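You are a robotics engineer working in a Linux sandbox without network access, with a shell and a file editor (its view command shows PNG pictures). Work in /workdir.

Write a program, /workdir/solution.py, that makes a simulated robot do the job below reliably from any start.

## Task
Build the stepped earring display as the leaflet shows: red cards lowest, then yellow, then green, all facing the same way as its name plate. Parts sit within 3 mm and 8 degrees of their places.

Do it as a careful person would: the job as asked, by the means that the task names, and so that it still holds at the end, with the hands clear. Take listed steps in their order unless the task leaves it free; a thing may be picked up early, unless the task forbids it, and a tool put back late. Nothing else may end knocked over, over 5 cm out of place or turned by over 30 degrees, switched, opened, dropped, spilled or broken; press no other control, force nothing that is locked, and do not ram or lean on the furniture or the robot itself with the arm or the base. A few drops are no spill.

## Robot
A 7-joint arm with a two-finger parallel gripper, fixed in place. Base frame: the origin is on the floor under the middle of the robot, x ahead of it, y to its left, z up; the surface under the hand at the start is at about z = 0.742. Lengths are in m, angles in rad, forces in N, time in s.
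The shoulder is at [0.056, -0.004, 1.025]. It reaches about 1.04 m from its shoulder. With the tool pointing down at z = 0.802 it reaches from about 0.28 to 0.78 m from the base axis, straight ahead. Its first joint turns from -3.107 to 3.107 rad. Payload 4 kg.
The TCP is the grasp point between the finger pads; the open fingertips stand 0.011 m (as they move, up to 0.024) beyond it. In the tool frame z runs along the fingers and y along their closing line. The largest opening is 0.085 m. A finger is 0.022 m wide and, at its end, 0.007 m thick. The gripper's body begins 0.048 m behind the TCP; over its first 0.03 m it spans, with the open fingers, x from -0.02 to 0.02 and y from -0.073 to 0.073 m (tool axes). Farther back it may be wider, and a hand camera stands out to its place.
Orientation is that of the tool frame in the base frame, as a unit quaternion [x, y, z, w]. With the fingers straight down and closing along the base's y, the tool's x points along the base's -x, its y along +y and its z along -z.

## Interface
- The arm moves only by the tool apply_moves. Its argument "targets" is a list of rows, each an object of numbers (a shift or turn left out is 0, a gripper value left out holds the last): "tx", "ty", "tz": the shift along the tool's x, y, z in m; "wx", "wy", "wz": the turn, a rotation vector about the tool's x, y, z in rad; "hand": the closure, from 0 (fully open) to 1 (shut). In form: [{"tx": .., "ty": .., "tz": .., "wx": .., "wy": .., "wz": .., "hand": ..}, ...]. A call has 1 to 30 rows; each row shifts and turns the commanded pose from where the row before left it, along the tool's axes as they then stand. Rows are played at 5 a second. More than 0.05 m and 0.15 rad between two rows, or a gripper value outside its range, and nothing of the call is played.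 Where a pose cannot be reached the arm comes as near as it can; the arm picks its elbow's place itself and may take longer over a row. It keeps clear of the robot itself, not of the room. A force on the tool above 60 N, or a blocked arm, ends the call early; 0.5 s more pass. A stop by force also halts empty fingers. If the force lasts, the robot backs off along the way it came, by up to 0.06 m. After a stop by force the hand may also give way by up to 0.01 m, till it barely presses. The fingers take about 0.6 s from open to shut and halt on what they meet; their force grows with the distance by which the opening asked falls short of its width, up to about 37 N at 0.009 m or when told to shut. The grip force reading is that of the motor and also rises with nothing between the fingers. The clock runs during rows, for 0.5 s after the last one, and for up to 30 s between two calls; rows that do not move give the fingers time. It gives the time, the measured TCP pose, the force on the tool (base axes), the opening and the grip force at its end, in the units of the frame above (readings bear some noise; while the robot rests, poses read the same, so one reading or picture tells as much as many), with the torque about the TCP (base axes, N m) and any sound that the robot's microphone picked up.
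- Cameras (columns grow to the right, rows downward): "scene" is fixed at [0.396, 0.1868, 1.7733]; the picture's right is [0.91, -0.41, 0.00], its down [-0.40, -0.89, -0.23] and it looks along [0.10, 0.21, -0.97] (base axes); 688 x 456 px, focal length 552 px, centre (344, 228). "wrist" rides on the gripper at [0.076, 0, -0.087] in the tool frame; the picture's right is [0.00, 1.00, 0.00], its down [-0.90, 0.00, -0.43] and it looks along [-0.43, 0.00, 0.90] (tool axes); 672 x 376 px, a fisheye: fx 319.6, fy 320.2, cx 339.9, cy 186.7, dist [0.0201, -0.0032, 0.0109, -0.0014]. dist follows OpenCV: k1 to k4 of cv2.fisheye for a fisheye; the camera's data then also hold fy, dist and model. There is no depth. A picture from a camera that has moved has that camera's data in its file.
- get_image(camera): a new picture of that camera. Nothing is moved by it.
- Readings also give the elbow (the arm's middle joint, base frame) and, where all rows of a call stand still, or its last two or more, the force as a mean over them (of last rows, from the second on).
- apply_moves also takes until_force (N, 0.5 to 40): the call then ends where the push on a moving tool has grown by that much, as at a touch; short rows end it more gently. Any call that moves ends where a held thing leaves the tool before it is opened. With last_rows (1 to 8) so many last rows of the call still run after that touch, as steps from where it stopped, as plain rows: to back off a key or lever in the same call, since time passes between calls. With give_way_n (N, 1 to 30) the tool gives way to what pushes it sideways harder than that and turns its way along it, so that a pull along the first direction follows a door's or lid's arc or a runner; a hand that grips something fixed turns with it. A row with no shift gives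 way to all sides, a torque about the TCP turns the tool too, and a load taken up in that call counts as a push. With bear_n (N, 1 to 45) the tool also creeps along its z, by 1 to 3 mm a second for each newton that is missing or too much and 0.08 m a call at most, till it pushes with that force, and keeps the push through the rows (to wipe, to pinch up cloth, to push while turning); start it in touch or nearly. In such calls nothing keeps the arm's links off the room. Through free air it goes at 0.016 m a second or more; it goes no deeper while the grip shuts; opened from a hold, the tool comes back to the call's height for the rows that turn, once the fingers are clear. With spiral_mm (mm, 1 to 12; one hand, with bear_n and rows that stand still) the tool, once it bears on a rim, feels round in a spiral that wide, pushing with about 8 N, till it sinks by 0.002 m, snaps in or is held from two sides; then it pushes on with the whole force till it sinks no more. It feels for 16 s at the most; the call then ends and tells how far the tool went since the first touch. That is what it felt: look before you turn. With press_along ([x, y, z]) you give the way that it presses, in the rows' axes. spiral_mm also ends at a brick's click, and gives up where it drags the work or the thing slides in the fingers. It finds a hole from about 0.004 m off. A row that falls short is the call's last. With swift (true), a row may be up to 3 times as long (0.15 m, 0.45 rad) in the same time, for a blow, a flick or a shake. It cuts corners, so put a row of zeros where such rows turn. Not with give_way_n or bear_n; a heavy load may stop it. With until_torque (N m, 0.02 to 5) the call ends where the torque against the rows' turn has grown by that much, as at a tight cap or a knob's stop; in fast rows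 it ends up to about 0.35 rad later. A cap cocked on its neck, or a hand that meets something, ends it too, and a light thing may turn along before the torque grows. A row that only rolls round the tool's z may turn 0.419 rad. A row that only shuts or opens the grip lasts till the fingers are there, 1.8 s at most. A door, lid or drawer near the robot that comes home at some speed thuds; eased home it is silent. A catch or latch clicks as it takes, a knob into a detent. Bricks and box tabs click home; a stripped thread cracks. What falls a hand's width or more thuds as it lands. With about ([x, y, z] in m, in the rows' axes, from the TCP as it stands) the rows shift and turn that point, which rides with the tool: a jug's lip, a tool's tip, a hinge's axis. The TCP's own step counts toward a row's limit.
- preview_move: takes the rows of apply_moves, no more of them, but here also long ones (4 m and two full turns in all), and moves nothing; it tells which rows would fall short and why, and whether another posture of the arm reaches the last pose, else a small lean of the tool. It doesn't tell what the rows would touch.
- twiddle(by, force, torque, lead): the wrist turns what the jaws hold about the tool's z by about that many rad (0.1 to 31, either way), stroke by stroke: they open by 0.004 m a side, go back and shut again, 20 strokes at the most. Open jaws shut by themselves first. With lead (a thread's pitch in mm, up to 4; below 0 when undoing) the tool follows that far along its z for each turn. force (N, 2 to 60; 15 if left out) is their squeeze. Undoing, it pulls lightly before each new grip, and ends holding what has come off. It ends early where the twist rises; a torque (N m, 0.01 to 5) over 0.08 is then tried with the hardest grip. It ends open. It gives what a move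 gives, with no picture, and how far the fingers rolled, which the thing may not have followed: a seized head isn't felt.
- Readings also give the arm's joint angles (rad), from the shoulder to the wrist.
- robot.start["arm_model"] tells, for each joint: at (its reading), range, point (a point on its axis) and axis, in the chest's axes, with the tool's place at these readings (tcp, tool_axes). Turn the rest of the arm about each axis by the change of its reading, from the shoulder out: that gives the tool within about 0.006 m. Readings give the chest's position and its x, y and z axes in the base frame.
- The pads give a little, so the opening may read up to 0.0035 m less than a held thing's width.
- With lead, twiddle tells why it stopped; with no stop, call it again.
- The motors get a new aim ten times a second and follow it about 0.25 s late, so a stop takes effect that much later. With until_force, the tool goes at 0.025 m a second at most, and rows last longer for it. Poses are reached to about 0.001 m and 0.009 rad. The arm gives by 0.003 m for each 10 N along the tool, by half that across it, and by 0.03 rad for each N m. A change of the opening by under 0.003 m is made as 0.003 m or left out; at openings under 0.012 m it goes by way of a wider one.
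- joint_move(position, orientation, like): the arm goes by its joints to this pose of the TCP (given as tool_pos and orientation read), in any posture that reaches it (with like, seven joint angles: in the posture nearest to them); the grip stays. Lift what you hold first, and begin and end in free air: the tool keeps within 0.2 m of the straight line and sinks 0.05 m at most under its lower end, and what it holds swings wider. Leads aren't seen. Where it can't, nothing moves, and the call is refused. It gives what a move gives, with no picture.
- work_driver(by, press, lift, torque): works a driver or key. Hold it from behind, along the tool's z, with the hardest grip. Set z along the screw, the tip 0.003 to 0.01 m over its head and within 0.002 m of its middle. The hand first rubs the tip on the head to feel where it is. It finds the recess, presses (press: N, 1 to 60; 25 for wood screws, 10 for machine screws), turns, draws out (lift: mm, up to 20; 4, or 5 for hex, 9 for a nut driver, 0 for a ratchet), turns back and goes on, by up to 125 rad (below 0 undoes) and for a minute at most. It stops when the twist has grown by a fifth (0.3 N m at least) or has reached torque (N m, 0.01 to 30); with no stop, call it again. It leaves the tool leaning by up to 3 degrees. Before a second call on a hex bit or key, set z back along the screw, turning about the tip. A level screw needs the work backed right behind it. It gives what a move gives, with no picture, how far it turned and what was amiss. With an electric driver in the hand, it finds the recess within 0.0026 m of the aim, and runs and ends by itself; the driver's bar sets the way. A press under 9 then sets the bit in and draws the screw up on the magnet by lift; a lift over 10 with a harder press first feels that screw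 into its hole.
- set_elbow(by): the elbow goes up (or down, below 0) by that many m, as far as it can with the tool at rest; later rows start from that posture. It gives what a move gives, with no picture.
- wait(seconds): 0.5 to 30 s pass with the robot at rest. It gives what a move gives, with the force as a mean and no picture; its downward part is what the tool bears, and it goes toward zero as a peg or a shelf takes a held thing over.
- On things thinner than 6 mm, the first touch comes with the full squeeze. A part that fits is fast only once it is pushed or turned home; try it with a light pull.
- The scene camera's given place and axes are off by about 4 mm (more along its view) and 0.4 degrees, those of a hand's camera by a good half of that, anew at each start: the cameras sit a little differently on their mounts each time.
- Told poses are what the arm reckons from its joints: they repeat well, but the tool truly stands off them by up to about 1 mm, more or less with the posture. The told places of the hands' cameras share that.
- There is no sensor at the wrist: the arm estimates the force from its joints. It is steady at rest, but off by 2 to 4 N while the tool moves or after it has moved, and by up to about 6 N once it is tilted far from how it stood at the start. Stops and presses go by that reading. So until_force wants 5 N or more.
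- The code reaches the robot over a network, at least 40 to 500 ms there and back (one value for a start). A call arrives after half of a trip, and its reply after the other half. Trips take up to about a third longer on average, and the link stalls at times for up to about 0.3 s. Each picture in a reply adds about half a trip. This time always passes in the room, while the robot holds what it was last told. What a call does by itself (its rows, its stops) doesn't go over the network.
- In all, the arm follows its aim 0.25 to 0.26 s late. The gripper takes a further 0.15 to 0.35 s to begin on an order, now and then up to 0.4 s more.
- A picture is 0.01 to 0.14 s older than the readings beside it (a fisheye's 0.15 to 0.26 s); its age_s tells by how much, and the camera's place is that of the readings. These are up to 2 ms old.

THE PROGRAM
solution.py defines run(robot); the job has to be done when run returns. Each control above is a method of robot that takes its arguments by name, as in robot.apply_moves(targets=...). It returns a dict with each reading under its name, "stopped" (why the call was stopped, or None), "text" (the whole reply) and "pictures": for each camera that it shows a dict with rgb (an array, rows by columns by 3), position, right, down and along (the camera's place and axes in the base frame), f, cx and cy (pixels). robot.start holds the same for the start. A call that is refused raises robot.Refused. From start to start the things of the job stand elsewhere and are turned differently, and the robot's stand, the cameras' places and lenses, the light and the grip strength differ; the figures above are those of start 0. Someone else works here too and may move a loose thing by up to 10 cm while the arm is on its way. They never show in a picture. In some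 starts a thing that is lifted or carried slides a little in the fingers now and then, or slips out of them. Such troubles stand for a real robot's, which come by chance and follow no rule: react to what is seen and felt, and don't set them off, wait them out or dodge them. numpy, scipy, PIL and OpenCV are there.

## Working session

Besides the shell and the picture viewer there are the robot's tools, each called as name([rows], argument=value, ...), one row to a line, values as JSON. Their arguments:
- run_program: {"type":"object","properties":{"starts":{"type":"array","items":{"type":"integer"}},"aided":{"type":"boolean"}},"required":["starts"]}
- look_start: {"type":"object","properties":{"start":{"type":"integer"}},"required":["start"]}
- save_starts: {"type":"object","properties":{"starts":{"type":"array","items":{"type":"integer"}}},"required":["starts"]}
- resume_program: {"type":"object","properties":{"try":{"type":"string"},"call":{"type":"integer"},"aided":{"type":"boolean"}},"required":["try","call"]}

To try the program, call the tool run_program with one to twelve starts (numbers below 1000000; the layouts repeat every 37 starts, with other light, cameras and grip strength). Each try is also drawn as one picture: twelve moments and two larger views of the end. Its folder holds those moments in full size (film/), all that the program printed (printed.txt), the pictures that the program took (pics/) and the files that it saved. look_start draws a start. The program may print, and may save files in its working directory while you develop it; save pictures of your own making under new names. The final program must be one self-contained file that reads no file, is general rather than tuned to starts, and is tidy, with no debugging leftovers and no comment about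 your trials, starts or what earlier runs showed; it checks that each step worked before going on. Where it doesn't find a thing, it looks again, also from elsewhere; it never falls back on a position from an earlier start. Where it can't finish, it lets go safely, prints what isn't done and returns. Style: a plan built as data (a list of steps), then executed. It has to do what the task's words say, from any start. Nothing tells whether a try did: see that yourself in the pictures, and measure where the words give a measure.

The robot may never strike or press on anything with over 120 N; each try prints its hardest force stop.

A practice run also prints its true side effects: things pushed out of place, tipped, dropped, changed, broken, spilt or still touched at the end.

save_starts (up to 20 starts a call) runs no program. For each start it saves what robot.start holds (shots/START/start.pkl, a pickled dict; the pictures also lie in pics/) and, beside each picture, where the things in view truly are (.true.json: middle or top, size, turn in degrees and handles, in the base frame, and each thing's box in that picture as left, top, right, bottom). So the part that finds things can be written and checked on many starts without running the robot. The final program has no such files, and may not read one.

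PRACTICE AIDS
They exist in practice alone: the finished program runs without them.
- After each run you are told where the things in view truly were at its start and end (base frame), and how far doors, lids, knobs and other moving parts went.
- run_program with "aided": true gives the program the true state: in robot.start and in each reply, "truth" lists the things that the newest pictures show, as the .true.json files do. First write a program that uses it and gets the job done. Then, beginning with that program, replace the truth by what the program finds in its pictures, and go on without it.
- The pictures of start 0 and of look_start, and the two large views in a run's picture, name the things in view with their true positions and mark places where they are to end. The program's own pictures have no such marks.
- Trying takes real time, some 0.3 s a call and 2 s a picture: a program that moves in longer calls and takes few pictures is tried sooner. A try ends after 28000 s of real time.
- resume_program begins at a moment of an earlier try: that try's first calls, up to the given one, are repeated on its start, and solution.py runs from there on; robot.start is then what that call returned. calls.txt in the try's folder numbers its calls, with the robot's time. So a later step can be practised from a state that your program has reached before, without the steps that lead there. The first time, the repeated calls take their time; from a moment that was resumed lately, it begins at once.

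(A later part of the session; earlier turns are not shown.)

```bash
cd /workdir && cat src/60_bench.py src/70_grasp.py
```

```text
# ---------------------------------------------------------------- looking round

TABLE = 0.742             # about; the true height is measured

# Camera place, point looked at and roll of the hand. Places are counted from the base on the
# table: to the right, away from the robot and up.
GLANCE = (((-0.1, -0.05, 0.37), (-0.12, 0, 0), 0.8), ((0, 0, 0.37), (0, 0, 0), 0.0),
          ((0.1, -0.05, 0.37), (0.12, 0, 0), -0.8))
PLATE_SIGHTS = (((0.06, -0.27, 0.27), (0, -0.08, 0), -1.6), ((-0.06, -0.27, 0.27), (0, -0.08, 0), 1.6))
CLOSE_UP = (((0.1, -0.12, 0.31), (0.02, 0, 0.04), -1.2), ((0, -0.02, 0.32), (0, 0, 0.04), 0.0),
            ((-0.1, -0.12, 0.31), (-0.02, 0, 0.04), 1.2))
AROUND = (((0.16, 0, 0.3), (0, 0, 0), -1.2), ((0.02, -0.17, 0.3), (0, 0, 0), -1.2), ((0, 0.06, 0.3), (0, 0, 0), 0.0),
          ((-0.04, -0.03, 0.3), (0, 0, 0), 0.8), ((-0.16, 0, 0.3), (0, 0, 0), 1.2))
OVERVIEW = (((0.26, -0.32, 0.28), (0.24, -0.10, 0), -2.2), ((0.25, -0.08, 0.36), (0.27, -0.06, 0), -1.2),
            ((0.12, -0.10, 0.33), (0.02, -0.08, 0), -1.6), ((0.00, 0.00, 0.36), (0.00, -0.08, 0), 0.0),
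            ((-0.12, -0.10, 0.33), (-0.02, -0.08, 0), 1.6), ((-0.25, -0.14, 0.34), (-0.27, -0.08, 0), 1.2),
            ((-0.30, -0.40, 0.27), (-0.26, -0.14, 0), 1.9), ((-0.12, -0.30, 0.26), (-0.14, -0.10, 0), 2.4))


class Bench:
    """What stands on the table, and the looking that keeps this up to date."""

    def __init__(self, robot):
        self.robot, self.arm = robot, Arm(robot)
        self.mount = np.eye(4)
        self.camera = inverse(self.arm.tool) @ View(robot.start["pictures"]["wrist"], self.mount).told
        self.table = TABLE
        self.built, self.loose = [], []     # the display so far, its base first; the other parts
        self.lost = []                      # parts that have gone astray, as they were last known
        self.top = None
        self.held = None                    # the part in the fingers, in the tool's frame

    def snap(self):
        picture = self.robot.get_image(camera="wrist")["pictures"]["wrist"]
        held = self.held and Part(self.held.kind, self.arm.tool @ self.held.pose)
        return View(picture, self.mount, self.arm.tool, self.arm.opening, held)

    def frame_at(self, point):
        """Axes on the table under a point: x to the robot's right, y away from it."""
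        return pose((*point[:2], self.table), (0, 0, self.arm.bearing(point) - np.pi / 2))

    def viewpoint(self, eye, target, roll):
        """A tool pose in reach that shows target, clear of the fingers, from about eye."""
        for ease in np.linspace(0, 1, 21):
            sight = unit(target - eye)
            lean = unit(np.cross(-UP, sight)) * np.arccos(-sight[2])
            T = tool_pose(eye, self.arm.bearing(eye) + roll * (1 - ease / 2), lean)
            T = T @ turn(y=0.25) @ shift(*-self.camera[:3, 3])
            if self.arm.strain(T) < 1:
                return T
            eye = eye + 0.02 * self.arm.outward(eye) * np.sign(0.55 - np.linalg.norm(self.arm.wrist(T)))
        raise Trouble("a place cannot be looked at")

    def look(self, frame, sights):
        """Pictures from high above the table, one for each row of eye, target and roll."""
        views = []
        for eye, target, roll in sights:
            self.arm.swing(self.viewpoint(apply(frame, eye), apply(frame, target), roll))
            views.append(self.snap())
        return views

    @property
    def base(self):
        return self.built[0]

    def others(self, *parts):
        return [part for part in self.built + self.loose if part not in parts]

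    def find_base(self):
        """Looks for the base, first where the scene camera points and then to both sides."""
        scene = self.robot.start["pictures"]["scene"]
        eye, along = np.array(scene["position"]), np.array(scene["along"])
        ahead = 0.55 * self.arm.outward(eye + along * (TABLE - eye[2]) / along[2])
        frames = [self.frame_at(self.arm.shoulder + apply(turn(z=swing), ahead)) for swing in (0, -0.7, 0.7, -1.4)]
        self.arm.unfold(self.viewpoint(*apply(frames[0], GLANCE[0][:2]), GLANCE[0][2]))
        for frame in frames:
            views = self.look(frame, GLANCE)
            for guess in Chart(views, frame[:3, 3], 0.4).guesses("base", 2):
                base = Part("base", guess)
                fit(views, [[base]], FLOATING, radius=8, calibrate=True)
                if is_there(views, base, []):
                    return base, views
                for view in views:
                    view.pose = view.told
        raise Trouble("the base is not found")

    def survey(self):
        """Finds every part, and with them the table's height and how the camera sits on the hand."""
        base, views = self.find_base()
        self.mount, self.table = inverse(views[0].told) @ views[0].pose, base.pose[2, 3]
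        frame = self.frame_at(base.middle)
        views += self.look(frame, OVERVIEW)
        fit(views, [[base]], FLOATING, calibrate=True)
        self.built, self.table = [base], base.pose[2, 3]
        self.loose = self.chart(views).search("rail", 6, self.built)
        fit(views, [[part] for part in self.others()], FLOATING, radius=2, calibrate=True)
        self.mount, self.table = inverse(views[0].told) @ views[0].pose, base.pose[2, 3]
        self.take_stock(views)
        self.face_base(views)
        under_robot = pose((*self.arm.shoulder[:2], self.table), frame[:3, :3])
        self.top = Tabletop(self.chart(views), self.others(), under_robot)

    def missing(self, kind):
        """How many parts of a kind are not accounted for."""
        return KIT[kind] - [part.kind for part in [*self.others(), self.held] if part].count(kind)

    def strays(self, kind):
        return [part for part in self.lost if part.kind == kind][:max(0, self.missing(kind))]

    def forget_found(self):
        self.lost = [part for kind in KIT for part in self.strays(kind)]

    def lose_held(self):
        """The held part has left the fingers; it counts as lost until it is seen again."""
        if self.held:
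            self.lost.append(Part(self.held.kind, self.arm.tool @ self.held.pose))
        self.held = None

    def take_stock(self, views):
        """Checks that the standing parts are still there and searches for others that stand."""
        for part in list(self.loose):
            if part.slotted:
                fit_in_slot(views, part, self.others(part))
            fit_standing(views, part, self.others(part))
            if not is_there(views, part, self.others(part)):
                self.loose.remove(part)
                self.lost.append(Part(part.kind, part.pose))
        chart = self.chart(views)
        for family, count in (("rail", 6), ("post", 10), ("card", 18), ("rail", 12), ("post", 20), ("card", 45)):
            if any(SHAPES[kind].family == family and self.missing(kind) > 0 for kind in KIT):
                for part in chart.search(family, count, self.others()):
                    if self.missing(part.kind) > 0:
                        self.loose.append(part)
        self.forget_found()
        print("  stock", len(self.loose), "RESCUE missing" * any(map(self.missing, KIT)), [kind for kind in KIT if self.missing(kind)])  # DEBUG

    def haunts(self, part, earlier):
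        """Where to look for a lost part: at its last places, then at the likeliest ones of the whole table."""
        yield from (part.middle, *earlier)
        frame = self.frame_at(self.base.middle)
        views = self.look(frame, OVERVIEW)
        tiles = apply(frame, list(itertools.product((-0.375, -0.125, 0.125, 0.375), (-0.25, 0), [0])))
        sightings = [find_fallen(views, part, tile, self.top, self.others()) for tile in tiles]
        for sighting in sorted(sightings, key=lambda sighting: -sighting.merit)[:4]:
            yield sighting.part.middle
        yield apply(self.frame_at(part.middle), (0.04, -0.04, 0))

    def seek(self, part, earlier=()):
        """Finds out how a lost part lies. Gives the pictures of it."""
        likely, certain = {"post": (0.42, 0.5), "card": (0.42, 0.66), "rail": (0.65, 0.72)}[part.shape.family]
        sightings = []
        for place in self.haunts(part, earlier):
            frame = self.frame_at(place) @ shift(y=np.clip(self.top.from_things([place])[0] - 0.07, -0.15, 0))
            sightings.append(find_fallen(self.look(frame, AROUND), part, frame[:3, 3], self.top, self.others()))
            if sightings[-1].merit > certain:
                break
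        merit, found, views = max(sightings, key=lambda sighting: sighting.merit)
        if merit < likely:
            raise Trouble(f"a fallen {part.kind} is not found")
        print("  found", views[-1].index, mm(found.middle))  # DEBUG
        part.pose = found.pose
        if part.shape.family == "post":
            part.pose = part.pose @ turn(z=np.arctan2(part.pose[2, 1], part.pose[2, 0]))
        return views

    def find_display(self, views):
        """Finds the display again, also where it has been moved."""
        here = self.base.pose

        def found_near(guess):
            carry(self.built, guess @ turn(z=np.pi * (guess[:3, 0] @ here[:3, 0] < 0)))
            fit(views, [self.built], LEVEL, radius=8)
            return agreement(views, self.built) > 0.45

        if not found_near(here) and not any(map(found_near, Chart(views, here[:3, 3], 0.3).guesses("base", 5))):
            carry(self.built, here)
            raise Trouble("the display is not found")

    def look_again(self, attempt):
        """Looks the whole table over, from other places at each attempt."""
        aside = turn(z=2.4 * attempt) @ shift(x=0.03) @ turn(z=-2.4 * attempt)
        views = self.look(self.frame_at(self.base.middle) @ aside, OVERVIEW)
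        self.find_display(views)
        return views

    def chart(self, views):
        return Chart(views, apply(self.frame_at(self.base.middle), (0, -0.08, 0)), 0.5)

    def face_base(self, views):
        """Turns the base's frame so that its front is the side with the name plate.

        Only the near side shows; where that is plain wood, the plate is on the far one.
        """
        near, far = sorted((self.base.pose @ turn(z=angle) for angle in (0, np.pi)),
                           key=lambda T: -T[:3, 1] @ self.arm.outward(T[:3, 3]))
        contrast = plate_contrast(views, near)
        if contrast < 1.5:
            contrast = plate_contrast(self.look(self.frame_at(self.base.middle), PLATE_SIGHTS), near) or contrast
        print("plate", plate_contrast(views, near), contrast)  # DEBUG
        if not contrast:
            raise Trouble("the sides of the base cannot be seen")
        self.base.pose = near if contrast > 1.27 else far


# ---------------------------------------------------------------- choosing a grasp

LET_GO = 0.014            # how much the jaws open to leave a part
ROUND_RAIL = 0.05         # the opening with which they go round a standing rail
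COMPASS = np.arange(12) * np.pi / 6
BLOCKED = 3.0             # the cost of a pose from which on the hand may touch something

# pick, put: the tool's poses; origin, seat: the part's poses that go with them
Grasp = namedtuple("Grasp", "cost opening pick origin put seat")
Option = namedtuple("Option", "cost tool frame opening")
NO_GRASP = Grasp(np.inf, None, None, None, None, None)

# sides: turns about z that the hand may take; symmetry: how many of them leave the part the same;
# offsets: grip places along x; spare: how much wider than the part the jaws may come down
Handling = namedtuple("Handling", "sides symmetry offsets spare")
HANDLING = {"post": Handling(1, 24, (0,), (0.022, 0.01)),
            "rail": Handling(1, 2, (0, -0.025, 0.025, -0.05, 0.05), (0.016, 0.009, 0.005)),
            "card": Handling(2, 1, (0,), (0.026, 0.01))}


def holds(shape):
    """Ways to hold a part: the tool's pose in the part's frame, and how awkward that is."""
    handling = HANDLING[shape.family]
    tips = {"post": [max(0.006, shape.height - 0.03)], "rail": [0.0035, 0.0085], "card": [0.0425, 0.051]}
    for side, offset, (rank, lowest), pitch in itertools.product(
            range(handling.sides), handling.offsets, enumerate(tips[shape.family]), np.linspace(-0.72, 0.72, 13)):
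        height = lowest + 0.008 * np.cos(pitch) + 0.011 * abs(np.sin(pitch))
        hold = tool_pose((offset, 0, height), side * np.pi) @ turn(y=pitch) @ shift(z=0.008 - fingertip(shape.width))
        yield hold, abs(pitch) + 2 * pitch ** 2 + 16 * abs(offset) + 3 * rank


def rail_holds(shape):
    """Ways to hold a rail whichever face is up; those in which it is easily stood on its end cost less."""
    for roll, side, (hold, cost) in itertools.product(RAIL_ROLLS, (0, np.pi), holds(shape)):
        yield roll @ turn(z=side) @ hold, cost / 2 + 2.5 * (0.6 - hold[2, 0])


def side_holds(shape):
    """Ways to hold a fallen card or post from any side; those in which a post could be stood up cost less."""
    if shape.family == "card":
        grips = itertools.product((0, 0.014, -0.014), (0.015, 0.008))
    else:
        grips = itertools.product((0, shape.height / 5, -shape.height / 5), [0.009])
    for side, (offset, bite), pitch in itertools.product((0, np.pi), grips, np.arange(-11, 13) * np.pi / 12):
        sine, cosine = max(abs(np.sin(pitch)), 0.01), max(abs(np.cos(pitch)), 0.01)
        to_end = shape.height / 2 - offset * np.sign(np.cos(pitch))
        if shape.family == "card":
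            beyond = bite - min(0.022 / sine, to_end / cosine)
        else:
            beyond = (bite - 0.011 * cosine) / sine if sine > 0.6 else min(0.002, 0.02 - to_end)
        hold = tool_pose((0, 0, shape.height / 2 + offset), side) @ turn(y=pitch)
        hold = hold @ shift(z=beyond - fingertip(shape.width))
        if shape.family == "card":
            cost = 1.5 * (bite < 0.01)
        else:
            cost = 0.6 * abs(pitch) if apply(hold, hand_skin(shape.width))[:, 2].min() > 0.002 else 3
        yield hold, cost + 25 * abs(offset)


def width_between(part, tool):
    """How wide a part is between the jaws."""
    return float(np.ptp(part.skin @ tool[:3, 1]))


def crowding(bench, tool, opening, others):
    """0 where the hand stands well clear of everything, BLOCKED and more where it touches something."""
    points, top = apply(tool, hand_skin(opening)), bench.top
    points = points[points[:, 2] < max(bench.table + 0.25, tool[2, 3])]
    heights = points[:, 2] - bench.table
    low = points[heights < max(0.16, heights.min() + 0.02)]
    gap = min((part.gap(low) for part in others if part.gap([tool[:3, 3]]) < 0.25), default=1.0)
    ground = np.minimum(np.maximum(heights, -top.inland(points)), np.maximum(heights - BOARD, top.from_holder(points)))
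    things = top.from_things(points) + 0.07 * (heights > 0.125)
    return (BLOCKED * ramp(gap, 0.012, 0) ** 2 + 2000 * max(0.0, 0.001 - min(gap, ground.min()))
            + 60 * max(0.0, 0.015 - things.min()))


def awkwardness(bench, tool, opening):
    strain = bench.arm.strain(tool)
    return strain if strain == np.inf else strain + crowding(bench, tool, opening, bench.others())


def best_option(bench, shape, frame, hold, spares, others, pivot=None):
    """The easiest way to have the hand at a part in this pose, leaning the part where the arm is short."""
    options = [Option(np.inf, None, None, None)]
    count = HANDLING[shape.family].symmetry
    for turned in (frame @ turn(z=2 * np.pi * k / count) for k in range(count)):
        toward_robot = np.sign(turned[:3, 1] @ bench.arm.outward(frame[:3, 3]))
        for lean in np.arange(0, 0.01 if shape.family == "post" else 0.26, 0.0125):
            leaning = leant(turned, toward_robot * lean, pivot or shape.depth / 2)
            tool = leaning @ hold
            cost = max(bench.arm.strain(tool), bench.arm.strain(leaning @ shift(z=0.017) @ hold)) + 40 * lean
            if cost < np.inf:
                for rank, spare in enumerate(spares):
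                    opening = shape.width + spare
                    extra = 0.4 * rank + crowding(bench, tool, opening, others)
                    options.append(Option(cost + extra, tool, leaning, opening))
                    if extra < 0.4 * (rank + 1):
                        break
                break
    return min(options, key=lambda option: option.cost)


def plan_grasp(bench, part, seat, spares=None, pivot=None):
    """The hold that is easiest both where the part stands and at its seat."""
    best, others = NO_GRASP, bench.others(part)
    for hold, cost in sorted(holds(part.shape), key=lambda pair: pair[1]):
        if cost >= best.cost:
            break
        pick = best_option(bench, part.shape, part.pose, hold, spares or HANDLING[part.shape.family].spare, others, pivot)
        if cost + pick.cost < best.cost:
            put = best_option(bench, part.shape, seat, hold, (LET_GO,), others, pivot)
            if cost + pick.cost + put.cost < best.cost:
                best = Grasp(cost + pick.cost + put.cost, pick.opening, pick.tool, pick.frame, put.tool, put.frame)
    return best


def plan_side_grasp(bench, part):
    """The easiest way to pick up a fallen part, whether or not it could be seated so."""
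    grasps, ways = [NO_GRASP], rail_holds if part.kind == "rail" else side_holds
    for (hold, cost), spare in itertools.product(ways(part.shape), (0.016, 0.007)):
        tool = part.pose @ hold
        if tool[2, 2] < -0.5:
            opening = width_between(part, tool) + spare
            cost += awkwardness(bench, tool, opening) + 0.5 * (1 + tool[2, 2]) + 0.4 * (spare < 0.01)
            grasps.append(Grasp(cost, opening, tool, part.pose, None, None))
    return min(grasps, key=lambda grasp: grasp.cost)


def room(bench, points):
    """How much bare table there is round the places under some points."""
    top, places = bench.top, np.column_stack([points[:, :2], np.full(len(points), bench.table)])
    gaps = [part.solids[0].gap(apply(inverse(part.pose), places)) for part in bench.others()]
    return np.min([top.from_things(places), top.from_holder(places), top.inland(places) - 0.02, *gaps], axis=0)


def free_spots(bench, count):
    """The roomiest places on the table within easy reach, the best first."""
    top, arm = bench.top, bench.arm
    places = top.grid[::20, ::20][top.top[::20, ::20]]
    way, reach = (np.linalg.norm(places - point, axis=1) for point in (arm.tool[:3, 3], arm.shoulder))
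    return places[np.argsort(0.05 * way + 0.1 * abs(reach - 0.6) - np.minimum(room(bench, places), 0.08))[:count]]


def resting(held, spot, tool):
    """The tool's pose, turned like tool, in which the held part rests on a spot."""
    tool = pose(spot, tool[:3, :3])
    return raised(tool, spot[2] - apply(tool, held.skin)[:, 2].min())


def plan_set_down(bench):
    """A tool pose that has the held part on a free spot.

    A post is stood up where the hand allows; else it is laid across the robot's line of sight,
    where it can be taken at a slant. A card is left to sink on its back.
    """
    def cost(rank, tool):
        lengthwise = abs((tool @ held.pose)[:3, 2] @ bench.arm.outward(tool[:3, 3]))
        cramped = 200 * max(0.0, 0.03 - room(bench, apply(tool, held.skin)).min())
        return BLOCKED * rank + 2 * lengthwise + cramped + awkwardness(bench, tool, held.shape.width + LET_GO)

    held, is_rail = bench.held, bench.held.kind == "rail"
    if held.shape.family == "card":
        face_up = turn(x=0.7 * np.sign(held.pose[1, 1]))
        stances = [[tool_pose((0, 0, 0), angle) @ face_up for angle in COMPASS]]
    else:
        stances = [[turn(z=angle) @ inverse(held.pose) for angle in COMPASS],
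                   [tool_pose((0, 0, 0), angle) for angle in COMPASS if not is_rail]]
    options = [(rank + 0.02 * order, resting(held, spot, tool))
               for order, spot in enumerate(free_spots(bench, 20 if is_rail else 8))
               for rank, tools in enumerate(stances) for tool in tools]
    return min(options, key=lambda option: cost(*option))[1]


def plan_turn_over(bench):
    """Tool poses that lead from having the held rail on its end on a free spot, up it, to a hold from above."""
    def way_up(low):
        end = apply(low, held.middle) + RAIL_LENGTH / 2 * UP
        return [low, raised(low, end[2] - low[2, 3]), tool_pose(end, arm.bearing(low[:3, 3]) + arm.roll(low))]

    def cost(path):
        return sum(awkwardness(bench, tool, ROUND_RAIL) for tool in path) - 10 * room(bench, path[0][None, :3, 3])[0]

    arm, held = bench.arm, bench.held
    on_end = turn(y=np.copysign(np.pi / 2, held.pose[2, 0] + 0.01 * held.pose[0, 0])) @ inverse(held.pose)
    path = min((way_up(resting(held, spot, turn(z=angle) @ on_end))
                for spot in free_spots(bench, 20) for angle in COMPASS), key=cost)
    if cost(path) > BLOCKED:
        raise Trouble("there is no room to turn the rail over")
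    return path
```

```bash
cd /workdir && cat src/75_slide.py; sed -n 1,300p src/80_builder.py
```

```text
# ---------------------------------------------------------------- sliding a card that lies flat
# Such a card is slid until its top end stands out over the table's edge, and is taken there by its faces.
# A place is the x and y of the card's middle and the heading of its top end.

BERTH = 0.32              # how far to the robot's right the card is taken off the edge
OVERHANG = 0.0235
PRESSING = 0.016          # the opening of the fingers that bear on the card
HEADINGS, STRIDE = 24, 3  # the grid on which a way is sought: headings, and cells of the chart to a step

# tool: where the fingertips meet the card; stroke: the card's shift in x and y and its turn
Slide = namedtuple("Slide", "cost tool stroke opening")


def place_of(card):
    return np.array([*card.middle[:2], np.arctan2(card.pose[1, 2], card.pose[0, 2])])


def place_at_edge(top, along, overhang):
    return np.array([*apply(top.edge, (along, CARD_HEIGHT / 2 - overhang, 0))[:2], heading(top.edge) - np.pi / 2])


def hindrance(bench, card):
    """The cost of a metre of sliding for each heading, counted from the card's own, and each grid cell."""
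    top, under = bench.top, ndimage.binary_dilation(bench.top.footprint(card.skin), iterations=2)
    walls, steps = top.things.copy(), np.zeros_like(under)
    for mask, height in [(top.holder, bench.table + BOARD),
                         *((top.footprint(part.skin), part.pose[2, 3] + part.shape.height) for part in bench.others())]:
        if height < card.middle[2] + 0.01 and (mask & under).any():
            steps |= mask
        else:
            walls |= ndimage.binary_dilation(mask)
    offsets = CELL * (np.stack(np.meshgrid(range(61), range(61)), -1) - 30)
    costs = []
    for angle in place_of(card)[2] + np.arange(HEADINGS // 2) * 2 * np.pi / HEADINGS:
        outside = (np.abs(offsets @ turn(z=angle)[:2, :2]) - (CARD_HEIGHT / 2, 0.022)).max(-1)
        wall, near, step, brink = (
            cv2.filter2D(np.float32(mask), -1, kernel / kernel.sum())[::STRIDE, ::STRIDE]
            for mask, margin in ((walls, 0.001), (walls | steps | ~top.top, 0.022), (steps, 0.001), (~top.top, 0.001))
            for kernel in [ramp(outside, margin, -0.001)])
        costs.append(1 + 100 * ramp(wall, 0, 0.1) + 100 * wall + 4 * ramp(near, 0, 0.15) + 3 * ramp(step, 0, 0.05)
                     + 100 * brink)
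    return np.array(costs * 2)


def plan_stroke(bench, card, goal):
    """The first straight stroke of the cheapest way to a place: a shift in x and y, and a turn."""
    def cost_of(cells):
        lengths = np.linalg.norm(np.diff(cells, axis=0) * metres, axis=1)
        return lengths * ndimage.map_coordinates(costs, (cells[1:] + cells[:-1]).T / 2, order=1, mode="grid-wrap")

    costs, start = hindrance(bench, card), place_of(card)
    scale = np.array([STRIDE * CELL, STRIDE * CELL, 2 * np.pi / HEADINGS])
    metres = scale[::-1] * [0.03, 1, 1]
    first, last = (np.rint((place - [*bench.top.corner[:2], start[2]]) / scale).astype(int)[::-1] for place in (start, goal))
    nodes = np.arange(costs.size).reshape(costs.shape)
    moves = np.array([(1, 0, 0), (0, 1, 0), (0, 0, 1), (0, 1, 1), (0, 1, -1)])
    here, there = np.tile(nodes.ravel(), len(moves)), np.ravel([np.roll(nodes, move, (0, 1, 2)) for move in moves])
    weights = np.repeat(np.linalg.norm(moves * metres, axis=1), costs.size) * (costs.flat[here] + costs.flat[there])
    route, end = ([np.ravel_multi_index(cell, costs.shape, mode="wrap")] for cell in (first, last))
    onward = dijkstra(csr_matrix((weights, (here, there))), directed=False, indices=end[0], return_predecessors=True)[1]
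    while onward[route[-1]] >= 0:
        route.append(onward[route[-1]])
    cells = np.column_stack(np.unravel_index(route, costs.shape)).astype(float)
    cells[:, 0] = np.unwrap(cells[:, 0] * scale[2]) / scale[2]
    spent = np.cumsum([0, *cost_of(cells)])
    reach = max(k for k in range(len(cells)) if cost_of(np.linspace(cells[0], cells[k], 100)).sum() < spent[k] + 0.06)
    stroke = (cells[reach] - cells[0])[::-1] * scale
    print("  route %d of %d cost %.2f" % (reach, len(cells) - 1, spent[-1]), mm(stroke))  # DEBUG
    return stroke


def swept(T, card, stroke):
    """The poses that T passes through as it rides with a card through a stroke."""
    middle, count = pose(card.middle), int(max(np.hypot(*stroke[:2]) / 0.02, abs(stroke[2]) / 0.3)) + 2
    return [moved(middle, part * [1, 1, 0], part * UP) @ inverse(middle) @ T for part in np.linspace(0, stroke, count)]


def presses(bench, card, stroke):
    """Ways to slide a card with the fingertips bearing on it."""
    for lean, (x, z), roll in itertools.product(
            (0, 0.25, -0.25, 0.5, -0.5), ((0, 0), (0, -0.01), (0, 0.01), (0.009, 0), (-0.009, 0)), np.arange(8) * np.pi / 4):
        spot = card.pose @ shift(x, 0, CARD_HEIGHT / 2 + z)
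        tool = tool_pose(spot[:3, 3] + (0.002 + 0.011 * abs(np.sin(lean))) * UP, place_of(card)[2] + roll)
        brink = min(bench.top.inland(T[:3, 3]) for T in swept(spot, card, stroke))
        cost = 3 * abs(lean) + 50 * abs(x + z) + 0.2 * abs(np.sin(roll)) + 200 * max(0.0, 0.012 - brink)
        yield Slide(cost, tool @ turn(y=lean) @ shift(z=-fingertip(PRESSING)), stroke, PRESSING)


def pushes(card, way, length):
    """Ways to push a sloping card off what it leans on, with the shut fingers behind its edge."""
    frame = pose(card.middle, (0, 0, np.arctan2(way[1], way[0])))
    points = apply(inverse(frame), card.skin)
    for lean, aside, roll in itertools.product(
            ((0, 0, 0), (0, 0.45, 0), (0, -0.3, 0), (0.35, 0, 0), (-0.35, 0, 0)),
            (0, 0.011, -0.011, 0.021, -0.021), np.arange(4) * np.pi / 2):
        band = points[np.abs(points[:, 1] - aside) < 0.011]
        if len(band):
            rear = band[band[:, 0] < band[:, 0].min() + 0.006]
            tool = tool_pose((0, 0, 0), roll, lean) @ shift(z=-fingertip(0.0))
            hand = apply(tool, hand_skin(0.0))
            tips = hand[hand[:, 2] < hand[:, 2].min() + 0.009]
            by = (rear[:, 0].min() - tips[:, 0].max() - 0.003, aside, rear[:, 2].max() - tips[:, 2].min())
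            yield Slide(np.abs(lean).sum() + 30 * abs(aside), frame @ moved(tool, by), length * frame[:3, 0], 0.0)


def plan_slide(bench, card, stroke, stalls):
    """How to get a card on along a stroke. After stalls, other ways than the best one come first."""
    downhill = card.pose[:3, 1] * np.sign(card.pose[2, 1]) * [1, 1, 0]
    way = unit(stroke * [1, 1, 0])
    if card.middle[2] > bench.table + 0.005:
        stroke = stroke * 0.12 / max(0.12, np.hypot(*stroke[:2]))
    choices = [presses(bench, card, stroke)] if downhill @ way < 0.12 and np.linalg.norm(downhill) < 0.55 else []
    if np.linalg.norm(downhill) > 0.1:
        level = np.cross(UP, downhill) * (1 if np.cross(UP, downhill) @ way > 0 else -1)
        choices += [pushes(card, downhill, 0.04), pushes(card, level, 0.05), pushes(card, -level, 0.05)]
    for slides in (choices * 2)[stalls % len(choices):]:
        best = Slide(2 * BLOCKED, None, None, None)
        for slide in slides:
            worst = 0.0
            for tool in swept(slide.tool, card, slide.stroke):
                if slide.cost + worst < best.cost:
                    worst = max(worst, awkwardness(bench, tool, slide.opening))
            best = min(best, slide._replace(cost=slide.cost + worst), key=lambda slide: slide.cost)
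        if best.tool is not None:
            print("  press" if best.opening else "  push", "%.1f" % best.cost, mm(best.stroke), "lean %.2f" % (np.pi - tilt(best.tool)))  # DEBUG
            return best
    raise Trouble(f"the fingers cannot get at the fallen {card.kind}")


# ---------------------------------------------------------------- handling

TRAVEL = 0.165            # the empty hand crosses the table at this height
TOUCH = 8.0               # N
SEATING_TOUCH = 7.0
HOME = 0.004              # a part that stops lower than this over its seat is in
TOLERANCE = 0.003
ATTEMPTS = 6
LONGEST_PULL = 0.043      # the display is never drawn farther than this

# The tries at seating a part: how far aside it is aimed along the seat's x and y, whether it is
# felt in by a spiral, and whether its place in the fingers is measured anew after a miss.
Trial = namedtuple("Trial", "x y spiral then_sound", defaults=(0, 0, False, False))
PIN_TRIALS = (Trial(), Trial(), Trial(spiral=True), Trial(spiral=True), Trial(spiral=True))
CARD_TRIALS = (Trial(), Trial(), Trial(x=0.0009), Trial(x=-0.0009), Trial(y=0.0006), Trial(y=-0.0006, then_sound=True),
               Trial(x=0.0018), Trial(x=-0.0018), Trial(spiral=True, then_sound=True), Trial(spiral=True))


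def mm(values):  # DEBUG
    return np.round(np.asarray(values) * 1000, 1)  # DEBUG


def rel(T, S):  # DEBUG
    return mm(np.concatenate(difference(inverse(S) @ T, np.eye(4))))  # DEBUG


class Builder:
    """Carries out the steps of the plan."""

    def __init__(self, robot):
        self.bench = Bench(robot)
        self.arm = self.bench.arm
        self.fitted = {}            # the parts of the display by their places
        self.pulled = False
        self.held_for_seat = False  # whether the held part was taken in a way in which it can be seated
        self.hopeless = Counter()   # how often it has not worked to pick up a fallen part, by kind

    def survey(self):
        if not self.bench.top:
            self.bench.survey()
        print("mount", rel(self.bench.mount, np.eye(4)), "table %.4f" % self.bench.table, len(self.bench.loose))  # DEBUG

    # moving about

    def headroom(self, tool):
        """How far the tool has to rise from a pose to pass over things; a load is kept low."""
        bench = self.bench
        points = apply(tool, hand_skin(0.0))
        if not bench.held:
            return bench.table + TRAVEL - points[:, 2].min()
        points = np.vstack([points[::7], apply(tool @ bench.held.pose, skin(bench.held.kind))])
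        floor = bench.table + np.where(np.minimum(bench.top.from_things(points), bench.top.from_holder(points)) < 0.01, 0.08, 0.02)
        for part in bench.others():
            top = apply(part.pose, skin(part.kind))[:, 2].max()
            level = np.column_stack([points[:, :2], np.full(len(points), part.middle[2])])
            near = part.shape.solids[0].gap(apply(inverse(part.pose), level)) < 0.045
            floor[near] = np.maximum(floor[near], top)
        return float((floor + 0.018 - points[:, 2]).max())

    def travel(self, goal, **how):
        """Goes up, across and down to goal, or as near to it as the arm reaches."""
        arm = self.arm
        across = [arm.aim, *arm.arc(arm.aim, goal)]
        heights = np.array([T[2, 3] + max(0.0, self.headroom(T)) for T in across])
        heights = np.minimum(np.maximum.accumulate(heights), np.maximum.accumulate(heights[::-1])[::-1])
        across = [raised(T, z - T[2, 3]) for T, z in zip(across, ndimage.maximum_filter1d(heights, 3))]
        up, down = ([raised(T, height) for height in np.arange(0, high[2, 3] - T[2, 3] - 0.001, 0.035)]
                    for T, high in ((arm.aim, across[0]), (goal, across[-1])))
        over, down = ([arm.within_reach(T) for T in path] for path in (up[1:] + across, down[::-1]))
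        if not (self.bench.held and down):
            arm.follow(over + down, rest=2, **how)
        elif arm.follow(over, **how) or arm.follow(down, step=0.01, rest=2, touch=12.0):
            raise Trouble("the part has met something on its way down")

    def high_view(self, tool, target, **how):
        """A picture of a target from travelling height, with the tool turned as given."""
        over = pose(target, tool[:3, :3]) @ shift(x=-0.055, z=-0.09)
        self.travel(over @ shift(z=max(0.0, self.headroom(over)) / min(over[2, 2], -0.5)), **how)
        return self.bench.snap()

    def close_view(self, tool, **how):
        self.travel(tool, **how)
        return self.bench.snap()

    def rise(self):
        """Lifts the hand clear of everything; where its wrist is at a stop, it is turned upright on the way."""
        arm, top = self.arm, self.bench.table + 0.26
        try:
            arm.follow([arm.within_reach(raised(arm.aim, by)) for by in np.arange(0.01, top - arm.aim[2, 3], 0.02)], rest=1)
        except FellShort:
            place = (*arm.aim[:2, 3], top)
            arm.swing(tool_pose(place, arm.bearing(place) + 0.7 * arm.roll(arm.aim)))
        if not self.bench.held:
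            arm.set_opening(WIDEST)

    # the display

    def bearers(self, kind, place):
        """The posts or the rail on which a part is to sit."""
        family = {"rail": "post", "card": "rail"}.get(SHAPES[kind].family)
        return [part for part in self.bench.built if part.shape.family == family
                and abs(apply(inverse(self.bench.base.pose), part.middle)[1] - place[1]) < 0.01]

    def seat(self, kind, place):
        """The pose in which a part sits at its place, going by the parts that bear it."""
        base, bearers = self.bench.base, self.bearers(kind, place)
        if not bearers:
            return base.pose @ shift(*place)
        if kind == "rail":
            ends = [post.middle for post in bearers]
        else:
            ends = apply(bearers[0].pose, [(-PIN_X, 0, 0), (PIN_X, 0, 0)])
        left, right = sorted(apply(inverse(base.pose), ends), key=lambda end: end[0])
        line_of_row = pose((*(left + right)[:2] / 2, place[2]), (0, 0, np.arctan2(*(right - left)[1::-1])))
        return base.pose @ line_of_row @ shift(x=place[0])

    def follow_display(self, views):
        """Measures where the display stands now."""
        bench = self.bench
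        before = bench.base.pose
        fit(views, [bench.built], LEVEL, bench.loose)
        print("  display", rel(bench.base.pose, before), "%.2f" % agreement(views, bench.built, bench.loose))  # DEBUG
        if agreement(views[-1:], bench.built, bench.loose) < 0.35:
            carry(bench.built, before)
            raise Trouble("the display is not where it was")

    def follow_part(self, views, part):
        """Measures where a part stands now."""
        if part in self.bench.built:
            return self.follow_display(views)
        others = self.bench.others(part)
        before = part.pose  # DEBUG
        fit(views, [[part]], SLIDING if part.slotted or len(views) == 1 else LEVEL, others)
        print("  part", views[-1].index, rel(part.pose, before), "%.2f" % agreement(views[-1:], [part], others))  # DEBUG
        if agreement(views[-1:], [part], others) < 0.3:
            raise Trouble(f"the {part.kind} is not where it was")

    def feel_grip(self):
        """Reads from the opening whether the part is still held, or a post only by its pin."""
        held, opening = self.bench.held, self.arm.opening
        if not 0.0007 < opening < held.shape.width + 0.008:
            raise Dropped(f"the {held.kind} has slipped out of the fingers")
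        if held.shape.family == "post" and opening < POST_RADIUS:
            pad = apply(inverse(held.pose), finger_boxes(opening)[0].skin(0.004))
            lowest = pad[np.hypot(*pad[:, :2].T) < POST_RADIUS, 2].min(initial=held.shape.height)
            held.pose = held.pose @ shift(z=lowest - held.shape.height)

    def follow_held(self, view):
        """Measures how the part lies in the fingers, down which it may have slid.

        A card shows only edge-on; how far it has slid is found by touch.
        """
        held, part = self.bench.held, view.held
        self.feel_grip()
        if held.shape.family == "card":
            return
        before, scores = view.tool @ held.pose, []
        slides = np.arange(0, 0.012 if held.kind == "rail" else 0.045, 0.0007)
        for slide in slides:
            part.pose = raised(before, -slide)
            scores.append(agreement([view], [part]))
        print("  slide", mm(slides[np.argmax(scores)]), "%.2f %.2f" % (scores[0], max(scores)), end="")  # DEBUG
        part.pose = raised(before, -slides[np.argmax(scores)] * (max(scores) > max(scores[0] + 0.15, 0.2)))
        fit([view], [[part]], IN_HAND, radius=3)
        print("  held", view.index, rel(part.pose, before), "%.2f" % agreement([view], [part]), mm(self.arm.opening), "SLID" * (distance(part.pose, before) > 0.001))  # DEBUG
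        held.pose = inverse(view.tool) @ part.pose

    # taking a part

    def approach(self, part, grasp):
        """Brings the open fingers round a part. Gives its pose as the grasp sees it."""
        arm = self.arm
        hold, stance = inverse(grasp.origin) @ grasp.pick, inverse(part.pose) @ grasp.origin
        print(" take cost %.1f pitch %.0f lean %.1f %.1f" % (grasp.cost, np.degrees(np.arcsin(hold[2, 0])), np.degrees(tilt(grasp.origin)), np.degrees(tilt(grasp.seat))))  # DEBUG
        views = [self.high_view(grasp.pick, part.middle, opening=0.06)]
        self.follow_part(views, part)
        above = skin(part.kind)[:, 2].max() + 0.012 - apply(hold, hand_skin(0.0))[:, 2].min()
        views.append(self.close_view(part.pose @ stance @ shift(z=above) @ hold))
        self.follow_part(views, part)
        origin = part.pose @ stance
        arm.follow([arm.within_reach(origin @ shift(z=above) @ hold)], rest=2, opening=grasp.opening)
        if arm.follow([origin @ shift(z=0.02) @ hold, origin @ hold], step=0.005, touch=TOUCH):
            raise Trouble(f"the fingers have met something beside the {part.kind}")
        return origin

    def reach_for(self, part, grasp):
        """Brings the open fingers round a fallen part, along their own direction."""
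        self.travel(grasp.pick @ shift(z=-0.035), opening=grasp.opening)
        if self.arm.follow([grasp.pick @ shift(z=-0.025), grasp.pick], step=0.004, touch=TOUCH):
            self.arm.go(self.arm.aim @ shift(z=-0.03), step=0.01)
            raise Trouble(f"the fingers have met something beside the {part.kind}")
        return grasp.origin

    def shut_on(self, part, planned):
        """Shuts the fingers, which draws a part to their middle. Gives it in the tool's frame."""
        arm, width = self.arm, width_between(part, planned)
        arm.set_opening(0)
        print("  shut", mm(arm.opening), mm(width), arm.reading["ft_force"])  # DEBUG
        if abs(arm.opening - width) > min(0.004, 0.7 * width):
            self.let_go(-arm.tool[:3, 2])
            raise Trouble(f"the fingers have missed the {part.kind}")
        held = Part(part.kind, pose((inverse(arm.tool) @ part.pose)[:3, 3], (inverse(planned) @ part.pose)[:3, :3]))
        return Part(part.kind, shift(y=-held.middle[1]) @ held.pose)

    def grip(self, part, grasp):
        origin = self.reach_for(part, grasp) if part in self.bench.lost else self.approach(part, grasp)
        return self.shut_on(Part(part.kind, origin), origin @ inverse(grasp.origin) @ grasp.pick)

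    def take(self, part, grasp):
        bench, arm = self.bench, self.arm
        bench.held, self.held_for_seat = self.grip(part, grasp), grasp.put is not None
        (bench.lost if part in bench.lost else bench.loose).remove(part)
        across = grasp.pick[:3, 1]
        arm.shift_by(0.02 * unit(UP - 0.9 * across[2] * across), step=0.005, rest=2)
        self.follow_held(bench.snap())

    def let_go(self, axis):
        """Opens the fingers and draws them off along an axis."""
        arm = self.arm
        self.bench.lose_held()
        arm.set_opening(arm.opening + LET_GO)
        arm.follow([arm.within_reach(moved(arm.aim, height * axis)) for height in (0.02, 0.05)], step=0.01, rest=2)

    # a part that has fallen

    def touch_down(self, tool):
        """Carries the held part to about a pose and lowers it there until it rests on the table."""
        self.travel(raised(tool, 0.06))
        if not self.arm.go(raised(tool, 0.015), step=0.004, touch=TOUCH):
            self.arm.go(raised(tool, -0.008), step=0.002, touch=5.0)
        print("  touched", mm(self.arm.tool[2, 3] - tool[2, 3]))  # DEBUG

    def turn_over(self):
        """Stands the held rail on its end, turns it by its top until the slots face the hand, and takes it again."""
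        bench, arm = self.bench, self.arm
        low, high, top = plan_turn_over(bench)
        rail = Part("rail", low @ bench.held.pose)
        angle = wrap(np.arctan2(*-low[1::-1, 2]) - np.arctan2(*rail.pose[1::-1, 2]))
        first = moved(top, spin=-angle * (angle * arm.roll(top) > 0) * UP)
        last = moved(first, spin=angle * UP)
        print("  over", mm(low[:3, 3]), "%.1f %.1f %.1f" % (arm.roll(low), arm.roll(first), arm.roll(last)))  # DEBUG
        self.touch_down(low)
        arm.set_opening(ROUND_RAIL)
        arm.follow([high, top, *arm.arc(top, first)], step=0.02, rest=2)
        bench.held = self.shut_on(rail, first)
        arm.follow([*(raised(T, 0.004) for T in (first, *arm.arc(first, last))), last], step=0.002, rest=2)
        rail.pose = last @ bench.held.pose
        arm.set_opening(ROUND_RAIL)
        arm.follow([*arm.arc(last, top), high, low], step=0.02, rest=2)
        bench.held = self.shut_on(rail, low)
        arm.shift_by(0.02 * UP, step=0.005)

    def set_down(self):
        """Puts the held part on a free spot of the table, a rail with its slots up."""
        self.feel_grip()
        if self.bench.held.kind == "rail" and self.bench.held.pose[2, 2] > -0.5:
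            self.turn_over()
        tool = plan_set_down(self.bench)
        print("  set down", mm(tool[:3, 3]), tool[2, :3], (tool @ self.bench.held.pose)[2, :3])  # DEBUG
        self.touch_down(tool)
        self.let_go(-tool[:3, 2])
        self.rise()

    def measure_at_edge(self, views, card):
        """Measures a card that lies flat on the table, and the table's edge beside it."""
        top, others = self.bench.top, self.bench.others()
        half, normal = shift(z=CARD_HEIGHT / 2), card.pose[:3, 1] * np.sign(card.pose[2, 1])
        lying = moved(card.pose @ half, (self.bench.table + 0.0012 - card.middle[2]) * UP, np.cross(normal, UP))
        card.pose = lying @ inverse(half)
        fit(views, [[card]], LYING, others, radius=2)
        edge = Part("table edge", top.edge @ shift(x=BERTH))
        views = [view for view in views if top.inland(view.eye) > 0]
        fit(views, [[edge]], ACROSS, [card], radius=8)
        print("  edge", len(views), rel(edge.pose, top.edge @ shift(x=BERTH)), agreement(views, [edge], [card]))  # DEBUG
        if agreement(views, [edge], [card]) < 0.3:
            raise Trouble("the table's edge cannot be made out")
        top.edge = edge.pose @ shift(x=-BERTH)

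    def bear_down(self, tool):
        """Lowers the fingertips to about a pose, until they bear lightly on something. Tells whether they do."""
        arm = self.arm
        for _ in range(3):
            if not arm.go(raised(tool, -0.008), step=0.0015, touch=5.0):
                return False
            at_touch = arm.reading["ft_force"][2]
            print("  touched", mm(arm.tool[2, 3] - tool[2, 3]), at_touch, end="")  # DEBUG
            arm.shift_by(-0.002 * UP, rest=1)
            print(" F", arm.reading["ft_force"][2])  # DEBUG
            if arm.reading["ft_force"][2] > at_touch + 1:
                break
        return True

    def slide(self, card, stroke, stalls):
        """Slides a lying card, the fingertips either on it or behind it."""
        arm, slide = self.arm, plan_slide(self.bench, card, stroke, stalls)
        self.travel(raised(slide.tool, card.skin[:, 2].max() - card.middle[2] + 0.012), opening=slide.opening)
        if not slide.opening and arm.go(raised(slide.tool, -0.006), step=0.0015, touch=5.0):
            arm.shift_by(0.0008 * UP, rest=1)
        if not slide.opening or self.bear_down(slide.tool):
            start = arm.aim
```

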